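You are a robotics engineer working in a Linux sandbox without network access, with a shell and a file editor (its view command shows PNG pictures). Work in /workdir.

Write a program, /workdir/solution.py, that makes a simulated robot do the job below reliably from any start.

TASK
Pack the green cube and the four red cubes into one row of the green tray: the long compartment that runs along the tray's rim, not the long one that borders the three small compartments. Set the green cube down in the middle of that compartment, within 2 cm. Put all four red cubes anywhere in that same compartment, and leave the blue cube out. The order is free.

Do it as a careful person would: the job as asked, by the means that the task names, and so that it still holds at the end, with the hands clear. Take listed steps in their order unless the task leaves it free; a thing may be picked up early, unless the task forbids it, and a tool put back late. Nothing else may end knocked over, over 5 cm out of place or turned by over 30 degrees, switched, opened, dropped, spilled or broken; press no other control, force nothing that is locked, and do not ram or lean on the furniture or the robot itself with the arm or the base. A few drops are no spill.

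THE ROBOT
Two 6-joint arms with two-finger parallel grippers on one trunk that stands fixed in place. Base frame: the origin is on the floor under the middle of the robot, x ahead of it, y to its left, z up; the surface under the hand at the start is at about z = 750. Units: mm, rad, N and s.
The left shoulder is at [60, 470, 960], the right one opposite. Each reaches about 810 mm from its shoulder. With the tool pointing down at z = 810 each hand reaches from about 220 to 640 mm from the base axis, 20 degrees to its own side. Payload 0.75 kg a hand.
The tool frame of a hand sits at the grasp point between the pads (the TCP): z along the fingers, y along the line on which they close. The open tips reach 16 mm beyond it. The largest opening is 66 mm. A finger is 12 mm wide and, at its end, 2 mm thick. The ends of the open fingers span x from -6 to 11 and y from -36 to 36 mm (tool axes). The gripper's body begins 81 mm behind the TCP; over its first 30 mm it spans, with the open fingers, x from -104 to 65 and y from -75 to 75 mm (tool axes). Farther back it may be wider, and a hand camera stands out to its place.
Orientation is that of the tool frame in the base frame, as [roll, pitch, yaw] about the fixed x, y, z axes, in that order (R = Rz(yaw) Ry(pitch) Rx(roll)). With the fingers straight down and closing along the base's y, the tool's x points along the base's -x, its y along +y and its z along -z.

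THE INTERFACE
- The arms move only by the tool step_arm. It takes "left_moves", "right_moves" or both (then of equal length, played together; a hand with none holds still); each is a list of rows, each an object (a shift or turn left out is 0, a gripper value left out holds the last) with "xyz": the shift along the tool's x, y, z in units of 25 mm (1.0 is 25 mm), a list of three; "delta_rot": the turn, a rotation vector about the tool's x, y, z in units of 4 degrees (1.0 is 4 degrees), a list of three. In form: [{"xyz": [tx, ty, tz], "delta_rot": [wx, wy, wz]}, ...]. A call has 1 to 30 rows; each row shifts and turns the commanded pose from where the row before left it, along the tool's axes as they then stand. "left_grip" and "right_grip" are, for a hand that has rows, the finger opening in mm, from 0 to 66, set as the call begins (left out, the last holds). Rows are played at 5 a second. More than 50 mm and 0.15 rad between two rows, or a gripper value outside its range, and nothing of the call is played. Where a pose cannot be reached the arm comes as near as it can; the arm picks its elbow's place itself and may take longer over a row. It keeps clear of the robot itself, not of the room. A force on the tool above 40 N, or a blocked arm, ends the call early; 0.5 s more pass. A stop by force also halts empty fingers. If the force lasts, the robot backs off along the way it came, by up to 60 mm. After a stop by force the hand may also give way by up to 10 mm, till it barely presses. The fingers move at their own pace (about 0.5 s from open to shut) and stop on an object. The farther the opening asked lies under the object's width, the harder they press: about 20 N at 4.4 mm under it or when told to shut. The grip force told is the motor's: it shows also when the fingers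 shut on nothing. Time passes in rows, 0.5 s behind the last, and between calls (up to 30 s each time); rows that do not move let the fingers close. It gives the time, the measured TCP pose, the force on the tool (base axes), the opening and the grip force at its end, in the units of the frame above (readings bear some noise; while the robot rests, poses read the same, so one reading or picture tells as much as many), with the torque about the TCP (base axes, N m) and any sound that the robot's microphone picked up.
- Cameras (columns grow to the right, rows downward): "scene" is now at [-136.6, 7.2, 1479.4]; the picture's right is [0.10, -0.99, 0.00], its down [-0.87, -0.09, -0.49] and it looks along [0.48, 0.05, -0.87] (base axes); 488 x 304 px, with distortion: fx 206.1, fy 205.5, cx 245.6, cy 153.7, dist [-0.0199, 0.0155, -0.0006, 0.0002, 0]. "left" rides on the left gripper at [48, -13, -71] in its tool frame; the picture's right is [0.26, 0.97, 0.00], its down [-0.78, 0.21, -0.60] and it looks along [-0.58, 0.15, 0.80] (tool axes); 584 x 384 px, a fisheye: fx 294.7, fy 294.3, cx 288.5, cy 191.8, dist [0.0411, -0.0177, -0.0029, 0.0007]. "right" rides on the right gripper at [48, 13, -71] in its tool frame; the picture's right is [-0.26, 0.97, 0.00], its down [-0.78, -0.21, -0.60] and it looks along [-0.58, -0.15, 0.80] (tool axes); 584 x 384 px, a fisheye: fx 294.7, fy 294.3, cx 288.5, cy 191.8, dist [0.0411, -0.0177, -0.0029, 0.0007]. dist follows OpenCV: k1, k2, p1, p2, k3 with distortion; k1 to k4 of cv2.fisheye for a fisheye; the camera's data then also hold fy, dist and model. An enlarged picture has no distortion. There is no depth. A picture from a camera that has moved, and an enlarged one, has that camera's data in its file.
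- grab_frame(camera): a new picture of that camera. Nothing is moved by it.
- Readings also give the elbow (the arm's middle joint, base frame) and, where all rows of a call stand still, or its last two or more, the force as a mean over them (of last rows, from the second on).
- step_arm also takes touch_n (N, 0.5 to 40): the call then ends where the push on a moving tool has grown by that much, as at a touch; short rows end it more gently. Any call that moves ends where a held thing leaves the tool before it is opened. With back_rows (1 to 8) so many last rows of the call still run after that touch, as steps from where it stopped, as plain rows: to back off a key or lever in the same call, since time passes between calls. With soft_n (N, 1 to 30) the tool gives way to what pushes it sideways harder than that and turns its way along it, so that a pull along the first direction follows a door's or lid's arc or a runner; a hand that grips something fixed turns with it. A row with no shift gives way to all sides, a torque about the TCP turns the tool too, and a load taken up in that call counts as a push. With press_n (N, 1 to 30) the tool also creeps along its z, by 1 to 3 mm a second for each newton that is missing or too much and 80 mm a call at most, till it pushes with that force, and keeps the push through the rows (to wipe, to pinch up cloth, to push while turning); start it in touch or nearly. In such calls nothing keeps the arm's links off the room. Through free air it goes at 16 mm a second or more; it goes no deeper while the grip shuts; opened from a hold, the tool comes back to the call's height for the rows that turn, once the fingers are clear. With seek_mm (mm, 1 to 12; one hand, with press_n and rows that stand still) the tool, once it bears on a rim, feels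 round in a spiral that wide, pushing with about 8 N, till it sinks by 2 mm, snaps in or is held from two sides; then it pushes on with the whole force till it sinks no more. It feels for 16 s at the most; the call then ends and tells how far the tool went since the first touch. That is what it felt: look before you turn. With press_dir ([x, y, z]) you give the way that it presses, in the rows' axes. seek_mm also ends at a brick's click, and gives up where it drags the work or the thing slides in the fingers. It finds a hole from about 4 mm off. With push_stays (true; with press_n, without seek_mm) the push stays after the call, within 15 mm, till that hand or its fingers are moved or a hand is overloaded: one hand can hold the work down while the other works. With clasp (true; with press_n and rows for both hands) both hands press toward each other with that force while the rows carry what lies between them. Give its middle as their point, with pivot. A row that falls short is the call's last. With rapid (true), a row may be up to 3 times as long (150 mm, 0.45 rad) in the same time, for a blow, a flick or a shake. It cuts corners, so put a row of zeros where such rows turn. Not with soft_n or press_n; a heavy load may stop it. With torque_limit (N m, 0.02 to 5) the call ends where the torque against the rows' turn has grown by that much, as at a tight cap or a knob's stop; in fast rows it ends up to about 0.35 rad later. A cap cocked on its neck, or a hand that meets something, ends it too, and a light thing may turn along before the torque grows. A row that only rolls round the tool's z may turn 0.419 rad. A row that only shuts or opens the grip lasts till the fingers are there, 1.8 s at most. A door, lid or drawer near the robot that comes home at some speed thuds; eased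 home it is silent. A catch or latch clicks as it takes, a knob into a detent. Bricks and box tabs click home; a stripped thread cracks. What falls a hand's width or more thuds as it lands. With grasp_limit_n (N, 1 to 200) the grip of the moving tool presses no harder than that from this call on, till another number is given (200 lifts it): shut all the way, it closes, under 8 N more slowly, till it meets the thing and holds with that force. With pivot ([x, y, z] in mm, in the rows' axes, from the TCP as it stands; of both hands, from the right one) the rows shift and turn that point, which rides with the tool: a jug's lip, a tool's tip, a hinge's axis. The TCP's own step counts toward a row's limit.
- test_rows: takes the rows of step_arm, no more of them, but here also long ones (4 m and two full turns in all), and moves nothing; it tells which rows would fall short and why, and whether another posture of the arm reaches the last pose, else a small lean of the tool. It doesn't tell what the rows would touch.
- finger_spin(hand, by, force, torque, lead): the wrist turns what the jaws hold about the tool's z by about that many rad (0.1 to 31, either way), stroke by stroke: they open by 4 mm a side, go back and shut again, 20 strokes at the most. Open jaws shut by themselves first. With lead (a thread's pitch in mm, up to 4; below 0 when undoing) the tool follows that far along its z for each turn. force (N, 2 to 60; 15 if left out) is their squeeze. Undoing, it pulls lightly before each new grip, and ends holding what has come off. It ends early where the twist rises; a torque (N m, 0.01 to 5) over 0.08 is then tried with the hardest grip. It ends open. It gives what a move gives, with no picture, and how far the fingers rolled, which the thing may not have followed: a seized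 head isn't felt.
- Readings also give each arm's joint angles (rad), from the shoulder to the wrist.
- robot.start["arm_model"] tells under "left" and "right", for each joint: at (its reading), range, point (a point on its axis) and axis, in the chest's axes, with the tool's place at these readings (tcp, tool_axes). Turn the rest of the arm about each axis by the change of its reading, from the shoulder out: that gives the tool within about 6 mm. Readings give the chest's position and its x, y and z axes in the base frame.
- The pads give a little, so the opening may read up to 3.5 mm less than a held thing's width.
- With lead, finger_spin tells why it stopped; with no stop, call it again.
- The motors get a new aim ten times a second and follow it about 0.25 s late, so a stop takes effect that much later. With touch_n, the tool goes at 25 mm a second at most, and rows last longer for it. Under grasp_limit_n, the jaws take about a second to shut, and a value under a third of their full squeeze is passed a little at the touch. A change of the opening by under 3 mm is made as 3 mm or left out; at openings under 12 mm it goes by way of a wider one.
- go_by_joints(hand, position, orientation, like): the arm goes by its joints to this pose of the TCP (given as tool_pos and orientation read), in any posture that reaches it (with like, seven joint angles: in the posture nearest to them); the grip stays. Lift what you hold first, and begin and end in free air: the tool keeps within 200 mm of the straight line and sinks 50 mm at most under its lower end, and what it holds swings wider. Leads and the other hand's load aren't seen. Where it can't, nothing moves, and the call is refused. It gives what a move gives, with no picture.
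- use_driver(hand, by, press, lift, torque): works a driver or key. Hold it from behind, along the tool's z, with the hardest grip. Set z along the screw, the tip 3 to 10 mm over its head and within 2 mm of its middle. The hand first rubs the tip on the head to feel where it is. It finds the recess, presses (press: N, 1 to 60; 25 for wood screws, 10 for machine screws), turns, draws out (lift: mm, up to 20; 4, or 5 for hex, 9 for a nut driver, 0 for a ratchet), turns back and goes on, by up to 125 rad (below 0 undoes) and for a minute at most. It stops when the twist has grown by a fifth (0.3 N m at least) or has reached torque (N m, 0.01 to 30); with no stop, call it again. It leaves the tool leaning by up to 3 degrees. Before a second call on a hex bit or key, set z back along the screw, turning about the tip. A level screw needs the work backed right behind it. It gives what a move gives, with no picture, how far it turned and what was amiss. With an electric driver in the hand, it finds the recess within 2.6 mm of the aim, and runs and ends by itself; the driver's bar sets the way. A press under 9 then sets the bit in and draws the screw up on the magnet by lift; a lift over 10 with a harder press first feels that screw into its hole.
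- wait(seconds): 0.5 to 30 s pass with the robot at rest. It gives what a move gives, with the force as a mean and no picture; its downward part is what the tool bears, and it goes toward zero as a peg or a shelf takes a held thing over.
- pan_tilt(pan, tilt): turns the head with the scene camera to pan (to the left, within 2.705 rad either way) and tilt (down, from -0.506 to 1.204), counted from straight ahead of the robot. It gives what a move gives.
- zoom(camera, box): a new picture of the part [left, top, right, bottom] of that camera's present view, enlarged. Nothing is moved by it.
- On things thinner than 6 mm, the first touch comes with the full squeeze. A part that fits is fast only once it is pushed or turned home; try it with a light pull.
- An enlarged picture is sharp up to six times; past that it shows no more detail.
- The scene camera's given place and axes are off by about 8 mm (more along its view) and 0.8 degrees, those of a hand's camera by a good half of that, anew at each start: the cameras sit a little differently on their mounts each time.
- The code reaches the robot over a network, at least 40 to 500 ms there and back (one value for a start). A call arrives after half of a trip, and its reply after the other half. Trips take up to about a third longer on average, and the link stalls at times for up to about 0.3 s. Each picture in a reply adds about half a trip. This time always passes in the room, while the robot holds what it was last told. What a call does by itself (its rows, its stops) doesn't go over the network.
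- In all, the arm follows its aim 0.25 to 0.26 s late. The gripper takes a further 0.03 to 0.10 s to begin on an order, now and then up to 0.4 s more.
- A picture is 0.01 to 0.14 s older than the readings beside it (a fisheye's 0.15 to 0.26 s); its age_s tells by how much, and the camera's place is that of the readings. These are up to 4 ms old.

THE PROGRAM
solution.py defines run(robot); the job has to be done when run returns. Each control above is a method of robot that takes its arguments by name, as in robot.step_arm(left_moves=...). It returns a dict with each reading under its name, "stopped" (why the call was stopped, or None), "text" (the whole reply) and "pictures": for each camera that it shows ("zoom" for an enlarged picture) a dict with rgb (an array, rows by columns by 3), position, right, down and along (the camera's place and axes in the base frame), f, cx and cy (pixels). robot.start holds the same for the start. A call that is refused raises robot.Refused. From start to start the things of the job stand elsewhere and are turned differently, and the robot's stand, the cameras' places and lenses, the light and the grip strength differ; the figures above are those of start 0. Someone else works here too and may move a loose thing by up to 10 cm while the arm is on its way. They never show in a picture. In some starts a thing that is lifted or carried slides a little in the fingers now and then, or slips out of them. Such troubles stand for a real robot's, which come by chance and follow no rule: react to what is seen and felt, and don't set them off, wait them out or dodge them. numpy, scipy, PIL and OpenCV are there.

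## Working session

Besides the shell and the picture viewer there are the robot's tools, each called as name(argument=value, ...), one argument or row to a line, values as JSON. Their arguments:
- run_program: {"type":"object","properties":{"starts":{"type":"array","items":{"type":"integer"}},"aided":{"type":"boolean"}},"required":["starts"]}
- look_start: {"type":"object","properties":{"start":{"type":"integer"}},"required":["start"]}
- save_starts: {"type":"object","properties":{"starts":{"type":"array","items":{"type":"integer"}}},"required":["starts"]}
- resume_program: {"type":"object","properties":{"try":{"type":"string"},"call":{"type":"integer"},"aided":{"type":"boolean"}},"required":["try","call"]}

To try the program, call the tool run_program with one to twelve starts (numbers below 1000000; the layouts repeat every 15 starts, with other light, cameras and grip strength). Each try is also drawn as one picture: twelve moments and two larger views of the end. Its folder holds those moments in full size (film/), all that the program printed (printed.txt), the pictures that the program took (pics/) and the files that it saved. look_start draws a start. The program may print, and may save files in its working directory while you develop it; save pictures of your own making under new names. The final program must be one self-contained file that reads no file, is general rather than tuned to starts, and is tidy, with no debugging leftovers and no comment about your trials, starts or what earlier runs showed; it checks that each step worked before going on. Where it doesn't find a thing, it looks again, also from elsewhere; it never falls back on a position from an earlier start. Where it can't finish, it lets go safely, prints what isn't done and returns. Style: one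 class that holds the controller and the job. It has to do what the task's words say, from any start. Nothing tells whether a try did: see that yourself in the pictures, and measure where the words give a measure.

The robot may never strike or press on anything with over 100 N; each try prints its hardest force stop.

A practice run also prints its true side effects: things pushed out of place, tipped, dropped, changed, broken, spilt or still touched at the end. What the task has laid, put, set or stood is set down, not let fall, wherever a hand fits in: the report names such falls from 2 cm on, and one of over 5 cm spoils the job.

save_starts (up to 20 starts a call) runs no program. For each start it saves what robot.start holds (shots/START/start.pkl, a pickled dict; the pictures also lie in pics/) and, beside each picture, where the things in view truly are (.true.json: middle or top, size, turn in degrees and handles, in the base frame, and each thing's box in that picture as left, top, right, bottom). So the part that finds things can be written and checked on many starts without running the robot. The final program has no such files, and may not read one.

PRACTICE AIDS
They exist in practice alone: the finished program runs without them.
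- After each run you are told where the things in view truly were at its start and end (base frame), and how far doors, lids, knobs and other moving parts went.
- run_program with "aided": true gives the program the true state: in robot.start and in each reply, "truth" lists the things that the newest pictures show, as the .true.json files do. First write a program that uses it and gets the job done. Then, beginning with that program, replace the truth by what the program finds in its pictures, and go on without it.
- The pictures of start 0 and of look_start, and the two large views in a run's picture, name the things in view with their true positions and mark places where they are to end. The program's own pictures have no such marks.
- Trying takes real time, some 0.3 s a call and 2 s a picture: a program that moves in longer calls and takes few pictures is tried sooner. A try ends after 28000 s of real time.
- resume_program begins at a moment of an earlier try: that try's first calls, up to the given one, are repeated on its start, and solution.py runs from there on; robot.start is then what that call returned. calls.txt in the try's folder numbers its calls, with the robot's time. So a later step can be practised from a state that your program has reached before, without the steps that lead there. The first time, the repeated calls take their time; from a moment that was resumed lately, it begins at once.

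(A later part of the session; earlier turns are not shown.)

View /workdir/runs/028_start22052/film.png

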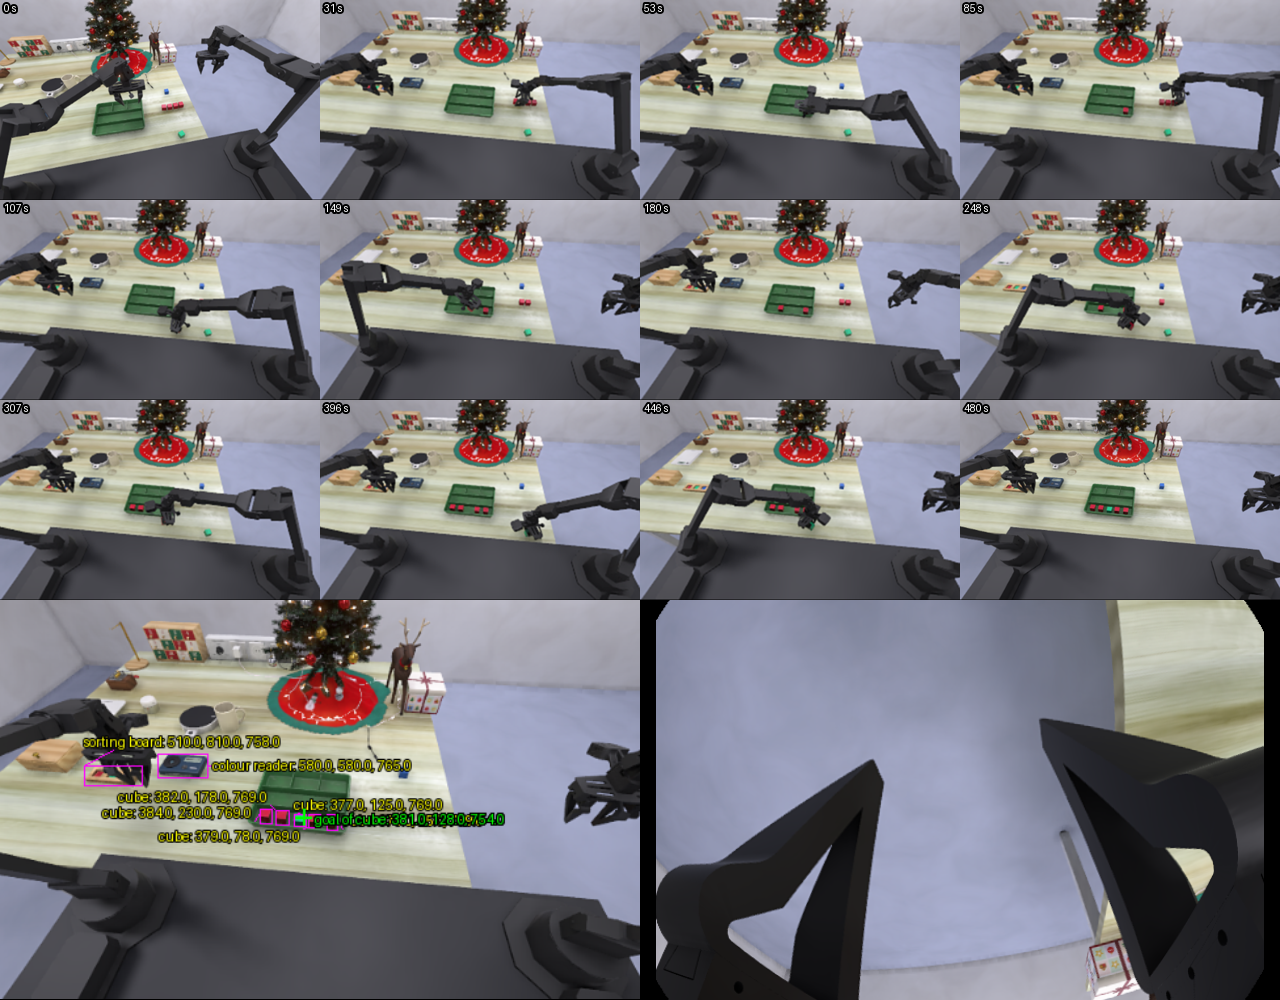

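run_program(
  starts=[45012,60013,75014,90027,105028,120029,135002,150004,165008,180009,195010,210007],
)

```text
start 45012: the program ran to its end; ended at 399 s after 322 calls; force stops 0; side effects: none; picture: runs/029_start45012/film.png
truly, at the start (base frame, mm): cube middle [330.0, -3.0, 765.0], turned -61.0 degrees; tray's long outer compartment top [319.0, 279.0, 754.0], turned 93.0 degrees; cube middle [463.0, 19.0, 765.0], turned -96.0 degrees; cube middle [461.0, -19.0, 765.0], turned -90.0 degrees; cube middle [461.0, -58.0, 765.0], turned -88.0 degrees; cube middle [464.0, -97.0, 765.0], turned -87.0 degrees; compartment tray middle [396.0, 283.0, 767.0], turned 93.0 degrees; read key middle [508.0, 562.0, 776.0], slid to -0.0 (shut 0.0, open 2.0); colour reader middle [530.0, 580.0, 765.0], turned -90.0 degrees; cube middle [607.0, -30.0, 765.0], turned -90.0 degrees; barrel plug middle [650.0, -118.0, 755.0], turned 108.0 degrees; mug middle [790.0, 470.0, 797.0], turned -70.0 degrees; bauble middle [855.0, 147.0, 1032.0], turned -101.0 degrees
truly, at the end (base frame, mm): cube middle [320.0, 278.0, 769.0], turned 5.0 degrees; tray's long outer compartment top [320.0, 279.0, 754.0], turned 93.0 degrees; cube middle [327.0, 173.0, 769.0], turned 3.0 degrees; cube middle [322.0, 227.0, 769.0], turned 3.0 degrees; cube middle [314.0, 330.0, 769.0], turned -87.0 degrees; cube middle [312.0, 382.0, 769.0], turned -87.0 degrees; read key middle [508.0, 562.0, 776.0], slid to -0.0 (shut 0.0, open 2.0); colour reader middle [530.0, 580.0, 765.0], turned -90.0 degrees; compartment tray middle [396.0, 283.0, 767.0], turned 93.0 degrees; sorting board middle [460.0, 810.0, 758.0], turned -90.0 degrees
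truly, parts that move: read key slides from 0 (shut) to 2 (open) mm: -0 at the start, -0 to -0 on the way, -0 at the end; turntable key slides from 0 (shut) to 2 (open) mm: -0 at the start, -0 to -0 on the way, -0 at the end
Done: the green cube is in the middle of the row, with the four red ones beside it.

start 60013: the program ran to its end; ended at 471 s after 384 calls; force stops 0; side effects: none; picture: runs/029_start60013/film.png
truly, at the start (base frame, mm): cube middle [320.0, -132.0, 765.0], turned 121.0 degrees; tray's long outer compartment top [537.0, 57.0, 754.0], turned -150.0 degrees; cube middle [476.0, -86.0, 765.0], turned -96.0 degrees; cube middle [474.0, -124.0, 765.0], turned -90.0 degrees; cube middle [474.0, -163.0, 765.0], turned -88.0 degrees; cube middle [476.0, -202.0, 765.0], turned -87.0 degrees; compartment tray middle [499.0, 124.0, 767.0], turned -150.0 degrees; cube middle [620.0, -135.0, 765.0], turned -90.0 degrees; barrel plug middle [700.0, -118.0, 755.0], turned 108.0 degrees
truly, at the end (base frame, mm): cube middle [539.0, 53.0, 769.0], turned 119.0 degrees; tray's long outer compartment top [537.0, 57.0, 754.0], turned -150.0 degrees; cube middle [628.0, 102.0, 769.0], turned 29.0 degrees; cube middle [588.0, 78.0, 769.0], turned 30.0 degrees; cube middle [492.0, 31.0, 769.0], turned -150.0 degrees; cube middle [449.0, 7.0, 769.0], turned -151.0 degrees; read key middle [558.0, 562.0, 776.0], slid to -0.0 (shut 0.0, open 2.0); colour reader middle [580.0, 580.0, 765.0], turned -90.0 degrees; sorting board middle [510.0, 810.0, 758.0], turned -90.0 degrees
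truly, parts that move: read key slides from 0 (shut) to 2 (open) mm: -0 at the start, -0 to -0 on the way, -0 at the end
Done: the green cube is in the middle of the row, with the four red ones beside it.

start 75014: the program ran to its end; ended at 219 s after 201 calls; force stops 0; side effects: none; picture: runs/029_start75014/film.png
truly, at the start (base frame, mm): cube middle [297.0, 137.0, 765.0], turned 39.0 degrees; tray's long outer compartment top [450.0, 284.0, 754.0], turned 180.0 degrees; cube middle [476.0, 180.0, 765.0], turned -96.0 degrees; cube middle [474.0, 142.0, 765.0], turned -90.0 degrees; cube middle [474.0, 102.0, 765.0], turned -88.0 degrees; cube middle [476.0, 64.0, 765.0], turned -87.0 degrees; compartment tray middle [450.0, 361.0, 767.0], turned 180.0 degrees; read key middle [558.0, 562.0, 776.0], slid to -0.0 (shut 0.0, open 2.0); cube middle [620.0, 131.0, 765.0], turned -90.0 degrees; colour reader middle [580.0, 580.0, 765.0], turned -90.0 degrees; barrel plug middle [700.0, -118.0, 755.0], turned 108.0 degrees
truly, at the end (base frame, mm): cube middle [448.0, 285.0, 769.0], turned -90.0 degrees; tray's long outer compartment top [450.0, 284.0, 754.0], turned 180.0 degrees; cube middle [499.0, 286.0, 769.0], turned -90.0 degrees; cube middle [398.0, 286.0, 769.0], turned -90.0 degrees; cube middle [553.0, 283.0, 769.0], turned -90.0 degrees; cube middle [345.0, 283.0, 769.0], turned -90.0 degrees; compartment tray middle [450.0, 361.0, 767.0], turned 180.0 degrees; read key middle [558.0, 562.0, 776.0], slid to -0.0 (shut 0.0, open 2.0); colour reader middle [580.0, 580.0, 765.0], turned -90.0 degrees; sorting board middle [510.0, 810.0, 758.0], turned -90.0 degrees
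truly, parts that move: read key slides from 0 (shut) to 2 (open) mm: -0 at the start, -0 to -0 on the way, -0 at the end; turntable key slides from 0 (shut) to 2 (open) mm: -0 at the start, -0 to -0 on the way, -0 at the end
Done: the green cube is in the middle of the row, with the four red ones beside it.

start 90027: the program ran to its end; ended at 419 s after 329 calls; force stops 0; side effects: none; picture: runs/029_start90027/film.png
truly, at the start (base frame, mm): cube middle [330.0, -3.0, 765.0], turned -61.0 degrees; tray's long outer compartment top [319.0, 279.0, 754.0], turned 93.0 degrees; cube middle [463.0, 19.0, 765.0], turned -96.0 degrees; cube middle [461.0, -19.0, 765.0], turned -90.0 degrees; cube middle [461.0, -58.0, 765.0], turned -88.0 degrees; cube middle [464.0, -97.0, 765.0], turned -87.0 degrees; compartment tray middle [396.0, 283.0, 767.0], turned 93.0 degrees; cube middle [607.0, -30.0, 765.0], turned -90.0 degrees
truly, at the end (base frame, mm): cube middle [318.0, 279.0, 769.0], turned 3.0 degrees; tray's long outer compartment top [319.0, 279.0, 754.0], turned 93.0 degrees; cube middle [326.0, 175.0, 769.0], turned 3.0 degrees; cube middle [317.0, 330.0, 769.0], turned 3.0 degrees; cube middle [313.0, 381.0, 769.0], turned -88.0 degrees; cube middle [321.0, 227.0, 769.0], turned -87.0 degrees; read key middle [508.0, 562.0, 776.0], slid to -0.0 (shut 0.0, open 2.0); colour reader middle [530.0, 580.0, 765.0], turned -90.0 degrees; compartment tray middle [396.0, 283.0, 767.0], turned 93.0 degrees; sorting board middle [460.0, 810.0, 758.0], turned -90.0 degrees
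truly, parts that move: read key slides from 0 (shut) to 2 (open) mm: -0 at the start, -0 to -0 on the way, -0 at the end
Done: the green cube is in the middle of the row, with the four red ones beside it.

start 105028: the program ran to its end; ended at 519 s after 340 calls; force stops 0; side effects: none; picture: runs/029_start105028/film.png
truly, at the start (base frame, mm): cube middle [320.0, -132.0, 765.0], turned 121.0 degrees; tray's long outer compartment top [537.0, 57.0, 754.0], turned -150.0 degrees; cube middle [476.0, -86.0, 765.0], turned -96.0 degrees; cube middle [474.0, -124.0, 765.0], turned -90.0 degrees; cube middle [474.0, -163.0, 765.0], turned -88.0 degrees; cube middle [476.0, -202.0, 765.0], turned -87.0 degrees; compartment tray middle [499.0, 124.0, 767.0], turned -150.0 degrees; cube middle [620.0, -135.0, 765.0], turned -90.0 degrees
truly, at the end (base frame, mm): cube middle [541.0, 53.0, 769.0], turned 120.0 degrees; tray's long outer compartment top [537.0, 57.0, 754.0], turned -150.0 degrees; cube middle [629.0, 104.0, 769.0], turned 30.0 degrees; cube middle [452.0, 8.0, 769.0], turned -64.0 degrees; cube middle [585.0, 79.0, 769.0], turned 120.0 degrees; cube middle [500.0, 32.0, 769.0], turned -147.0 degrees; read key middle [558.0, 562.0, 776.0], slid to -0.0 (shut 0.0, open 2.0); colour reader middle [580.0, 580.0, 765.0], turned -90.0 degrees; sorting board middle [510.0, 810.0, 758.0], turned -90.0 degrees
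truly, parts that move: read key slides from 0 (shut) to 2 (open) mm: -0 at the start, -0 to -0 on the way, -0 at the end; turntable key slides from 0 (shut) to 2 (open) mm: -0 at the start, -0 to -0 on the way, -0 at the end
Done: the green cube is in the middle of the row, with the four red ones beside it.

start 120029: the program ran to its end; ended at 213 s after 198 calls; force stops 0; side effects: none; picture: runs/029_start120029/film.png
truly, at the start (base frame, mm): cube middle [297.0, 137.0, 765.0], turned 39.0 degrees; tray's long outer compartment top [450.0, 284.0, 754.0], turned 180.0 degrees; cube middle [476.0, 180.0, 765.0], turned -96.0 degrees; cube middle [474.0, 142.0, 765.0], turned -90.0 degrees; cube middle [474.0, 102.0, 765.0], turned -88.0 degrees; cube middle [476.0, 64.0, 765.0], turned -87.0 degrees; compartment tray middle [450.0, 361.0, 767.0], turned 180.0 degrees; cube middle [620.0, 131.0, 765.0], turned -90.0 degrees; read key middle [558.0, 562.0, 776.0], slid to -0.0 (shut 0.0, open 2.0); colour reader middle [580.0, 580.0, 765.0], turned -90.0 degrees; barrel plug middle [700.0, -118.0, 755.0], turned 108.0 degrees
truly, at the end (base frame, mm): cube middle [453.0, 283.0, 769.0], turned 0.0 degrees; tray's long outer compartment top [450.0, 284.0, 754.0], turned -180.0 degrees; cube middle [398.0, 285.0, 769.0], turned -90.0 degrees; cube middle [554.0, 284.0, 769.0], turned -90.0 degrees; cube middle [346.0, 283.0, 769.0], turned -90.0 degrees; cube middle [504.0, 283.0, 769.0], turned -90.0 degrees; compartment tray middle [450.0, 361.0, 767.0], turned -180.0 degrees; read key middle [558.0, 562.0, 776.0], slid to -0.0 (shut 0.0, open 2.0); colour reader middle [580.0, 580.0, 765.0], turned -90.0 degrees; sorting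 board middle [510.0, 810.0, 758.0], turned -90.0 degrees
truly, parts that move: read key slides from 0 (shut) to 2 (open) mm: -0 at the start, -0 to -0 on the way, -0 at the end; turntable key slides from 0 (shut) to 2 (open) mm: -0 at the start, -0 to -0 on the way, -0 at the end
Done: the green cube is in the middle of the row, with the four red ones beside it.

start 135002: the program ran to its end; ended at 514 s after 378 calls; force stops 0; side effects: none; picture: runs/029_start135002/film.png
truly, at the start (base frame, mm): cube middle [260.0, -216.0, 765.0], turned -71.0 degrees; tray's long outer compartment top [381.0, 128.0, 754.0], turned 89.0 degrees; cube middle [476.0, -161.0, 765.0], turned -96.0 degrees; cube middle [474.0, -199.0, 765.0], turned -90.0 degrees; cube middle [474.0, -239.0, 765.0], turned -88.0 degrees; cube middle [476.0, -277.0, 765.0], turned -87.0 degrees; compartment tray middle [458.0, 126.0, 767.0], turned 89.0 degrees; cube middle [620.0, -211.0, 765.0], turned -90.0 degrees
truly, at the end (base frame, mm): cube middle [382.0, 128.0, 769.0], turned -91.0 degrees; tray's long outer compartment top [381.0, 128.0, 754.0], turned 89.0 degrees; cube middle [380.0, 28.0, 769.0], turned 179.0 degrees; cube middle [384.0, 228.0, 769.0], turned 88.0 degrees; cube middle [380.0, 75.0, 769.0], turned 179.0 degrees; cube middle [382.0, 178.0, 769.0], turned 89.0 degrees; read key middle [558.0, 562.0, 776.0], slid to -0.0 (shut 0.0, open 2.0); colour reader middle [580.0, 580.0, 765.0], turned -90.0 degrees; sorting board middle [510.0, 810.0, 758.0], turned -90.0 degrees
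truly, parts that move: read key slides from 0 (shut) to 2 (open) mm: -0 at the start, -0 to -0 on the way, -0 at the end
Done: the green cube is in the middle of the row, with the four red ones beside it.

start 150004: the program ran to its end; ended at 319 s after 215 calls; force stops 0; side effects: none; picture: runs/029_start150004/film.png
truly, at the start (base frame, mm): cube middle [295.0, 68.0, 765.0], turned 160.0 degrees; tray's long outer compartment top [592.0, 383.0, 754.0], turned -70.0 degrees; cube middle [526.0, 111.0, 765.0], turned -96.0 degrees; cube middle [524.0, 72.0, 765.0], turned -90.0 degrees; cube middle [524.0, 33.0, 765.0], turned -88.0 degrees; cube middle [526.0, -6.0, 765.0], turned -87.0 degrees; compartment tray middle [520.0, 357.0, 767.0], turned -70.0 degrees; cube middle [670.0, 61.0, 765.0], turned -90.0 degrees
truly, at the end (base frame, mm): cube middle [592.0, 383.0, 769.0], turned -70.0 degrees; tray's long outer compartment top [592.0, 383.0, 754.0], turned -70.0 degrees; cube middle [557.0, 482.0, 769.0], turned 19.0 degrees; cube middle [614.0, 335.0, 769.0], turned 19.0 degrees; cube middle [580.0, 433.0, 769.0], turned 18.0 degrees; cube middle [633.0, 289.0, 769.0], turned 19.0 degrees; compartment tray middle [520.0, 357.0, 767.0], turned -70.0 degrees; read key middle [608.0, 612.0, 776.0], slid to -0.0 (shut 0.0, open 2.0); colour reader middle [630.0, 630.0, 765.0], turned -90.0 degrees
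truly, parts that move: read key slides from 0 (shut) to 2 (open) mm: -0 at the start, -0 to -0 on the way, -0 at the end; turntable key slides from 0 (shut) to 2 (open) mm: -0 at the start, -0 to -0 on the way, -0 at the end; turntable plate turns from 0 (shut) to 360 (open) degrees: 0 at the start, 0 to 0 on the way, 0 at the end
Done: the green cube is in the middle of the row, with the four red ones beside it.

start 165008: the program ran to its end; ended at 416 s after 361 calls; force stops 0; side effects: none; picture: runs/029_start165008/film.png
truly, at the start (base frame, mm): cube middle [296.0, -87.0, 765.0], turned 52.0 degrees; tray's long outer compartment top [495.0, 317.0, 754.0], turned -46.0 degrees; cube middle [476.0, -41.0, 765.0], turned -96.0 degrees; cube middle [474.0, -79.0, 765.0], turned -90.0 degrees; cube middle [474.0, -119.0, 765.0], turned -88.0 degrees; cube middle [476.0, -157.0, 765.0], turned -87.0 degrees; cube middle [620.0, -91.0, 765.0], turned -90.0 degrees; compartment tray middle [440.0, 264.0, 767.0], turned -46.0 degrees; barrel plug middle [700.0, -68.0, 755.0], turned 108.0 degrees; ferrite bead middle [754.0, -45.0, 756.0], turned 110.0 degrees
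truly, at the end (base frame, mm): cube middle [494.0, 316.0, 769.0], turned 134.0 degrees; tray's long outer compartment top [495.0, 317.0, 754.0], turned -46.0 degrees; cube middle [567.0, 242.0, 769.0], turned -136.0 degrees; cube middle [530.0, 280.0, 769.0], turned -46.0 degrees; cube middle [457.0, 352.0, 769.0], turned -46.0 degrees; cube middle [423.0, 390.0, 769.0], turned 44.0 degrees; read key middle [558.0, 612.0, 776.0], slid to -0.0 (shut 0.0, open 2.0); compartment tray middle [440.0, 264.0, 767.0], turned -46.0 degrees; colour reader middle [580.0, 630.0, 765.0], turned -90.0 degrees
truly, parts that move: read key slides from 0 (shut) to 2 (open) mm: -0 at the start, -0 to -0 on the way, -0 at the end; turntable key slides from 0 (shut) to 2 (open) mm: -0 at the start, -0 to -0 on the way, -0 at the end
Done: the green cube is in the middle of the row, with the four red ones beside it.

start 180009: the program ran to its end; ended at 502 s after 417 calls; force stops 0; side effects: none; picture: runs/029_start180009/film.png
truly, at the start (base frame, mm): cube middle [274.0, -130.0, 765.0], turned 74.0 degrees; tray's long outer compartment top [411.0, 153.0, 754.0], turned 85.0 degrees; cube middle [426.0, -110.0, 765.0], turned -96.0 degrees; cube middle [424.0, -148.0, 765.0], turned -90.0 degrees; cube middle [424.0, -187.0, 765.0], turned -88.0 degrees; cube middle [426.0, -226.0, 765.0], turned -87.0 degrees; compartment tray middle [487.0, 146.0, 767.0], turned 85.0 degrees; cube middle [570.0, -159.0, 765.0], turned -90.0 degrees
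truly, at the end (base frame, mm): cube middle [409.0, 152.0, 769.0], turned 85.0 degrees; tray's long outer compartment top [411.0, 153.0, 754.0], turned 85.0 degrees; cube middle [395.0, 53.0, 769.0], turned 85.0 degrees; cube middle [419.0, 255.0, 769.0], turned -6.0 degrees; cube middle [417.0, 203.0, 769.0], turned 85.0 degrees; cube middle [408.0, 98.0, 769.0], turned 85.0 degrees; read key middle [508.0, 562.0, 776.0], slid to -0.0 (shut 0.0, open 2.0); colour reader middle [530.0, 580.0, 765.0], turned -90.0 degrees; sorting board middle [460.0, 810.0, 758.0], turned -90.0 degrees
truly, parts that move: read key slides from 0 (shut) to 2 (open) mm: -0 at the start, -0 to -0 on the way, -0 at the end; turntable key slides from 0 (shut) to 2 (open) mm: -0 at the start, -0 to -0 on the way, -0 at the end
Done: the green cube is in the middle of the row, with the four red ones beside it.

start 195010: the program ran to its end; ended at 460 s after 379 calls; force stops 0; side effects: none; picture: runs/029_start195010/film.png
truly, at the start (base frame, mm): cube middle [295.0, -82.0, 765.0], turned -116.0 degrees; tray's long outer compartment top [456.0, 249.0, 754.0], turned 24.0 degrees; cube middle [515.0, -31.0, 765.0], turned -96.0 degrees; cube middle [513.0, -69.0, 765.0], turned -90.0 degrees; cube middle [513.0, -108.0, 765.0], turned -88.0 degrees; cube middle [516.0, -147.0, 765.0], turned -87.0 degrees; compartment tray middle [487.0, 179.0, 767.0], turned 24.0 degrees; cube middle [659.0, -80.0, 765.0], turned -90.0 degrees; barrel plug middle [700.0, -168.0, 755.0], turned 108.0 degrees; ferrite bead middle [754.0, -145.0, 756.0], turned 110.0 degrees
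truly, at the end (base frame, mm): cube middle [455.0, 248.0, 769.0], turned -157.0 degrees; tray's long outer compartment top [456.0, 249.0, 754.0], turned 24.0 degrees; cube middle [550.0, 296.0, 769.0], turned 24.0 degrees; cube middle [411.0, 227.0, 769.0], turned -156.0 degrees; cube middle [504.0, 269.0, 769.0], turned -156.0 degrees; cube middle [362.0, 207.0, 769.0], turned -66.0 degrees; read key middle [558.0, 512.0, 776.0], slid to -0.0 (shut 0.0, open 2.0); colour reader middle [580.0, 530.0, 765.0], turned -90.0 degrees; sorting board middle [510.0, 760.0, 758.0], turned -90.0 degrees; compartment tray middle [487.0, 179.0, 767.0], turned 24.0 degrees
truly, parts that move: read key slides from 0 (shut) to 2 (open) mm: -0 at the start, -0 to -0 on the way, -0 at the end; turntable key slides from 0 (shut) to 2 (open) mm: -0 at the start, -0 to -0 on the way, -0 at the end; turntable plate turns from 0 (shut) to 360 (open) degrees: 0 at the start, 0 to 0 on the way, 0 at the end
Done: the green cube is in the middle of the row, with the four red ones beside it.

start 210007: the program ran to its end; ended at 414 s after 260 calls; force stops 0; side effects: none; picture: runs/029_start210007/film.png
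truly, at the start (base frame, mm): cube middle [294.0, -41.0, 765.0], turned 48.0 degrees; tray's long outer compartment top [410.0, 122.0, 754.0], turned 170.0 degrees; cube middle [479.0, 19.0, 765.0], turned -96.0 degrees; cube middle [477.0, -19.0, 765.0], turned -90.0 degrees; cube middle [477.0, -58.0, 765.0], turned -88.0 degrees; cube middle [480.0, -97.0, 765.0], turned -87.0 degrees; compartment tray middle [424.0, 198.0, 767.0], turned 170.0 degrees; cube middle [623.0, -30.0, 765.0], turned -90.0 degrees; barrel plug middle [650.0, -118.0, 755.0], turned 108.0 degrees; ferrite bead middle [704.0, -95.0, 756.0], turned 110.0 degrees
truly, at the end (base frame, mm): cube middle [413.0, 124.0, 769.0], turned -9.0 degrees; tray's long outer compartment top [410.0, 122.0, 754.0], turned 170.0 degrees; cube middle [462.0, 114.0, 769.0], turned -102.0 degrees; cube middle [510.0, 99.0, 769.0], turned 171.0 degrees; cube middle [309.0, 145.0, 769.0], turned -100.0 degrees; cube middle [357.0, 134.0, 769.0], turned -10.0 degrees; read key middle [508.0, 562.0, 776.0], slid to -0.0 (shut 0.0, open 2.0); colour reader middle [530.0, 580.0, 765.0], turned -90.0 degrees; sorting board middle [460.0, 810.0, 758.0], turned -90.0 degrees; compartment tray middle [424.0, 198.0, 767.0], turned 170.0 degrees
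truly, parts that move: read key slides from 0 (shut) to 2 (open) mm: -0 at the start, -0 to -0 on the way, -0 at the end; turntable key slides from 0 (shut) to 2 (open) mm: -0 at the start, -0 to -0 on the way, -0 at the end
Done: the green cube is in the middle of the row, with the four red ones beside it.
```

```bash
cd /workdir && md5sum solution.py runs/028_start*/solution.py runs/029_start*/solution.py | cut -d' ' -f1 | sort | uniq -c; cat runs/02[89]_start*/printed.txt | sort | uniq -c; grep -n "^import\|^from\|^class\|^def run" solution.py; grep -c "open(" solution.py
```

```text
     25 2cd657c906550a5acf8b2d6cb4e99636
     24 Done: the green cube is in the middle of the row, with the four red ones beside it.
8:import contextlib
9:import functools
10:import itertools
11:from types import SimpleNamespace as Record
13:import cv2
14:import numpy as np
15:from scipy import linalg, ndimage
16:from scipy.spatial.transform import Rotation
771:class Packer:
1215:def run(robot):
0
```

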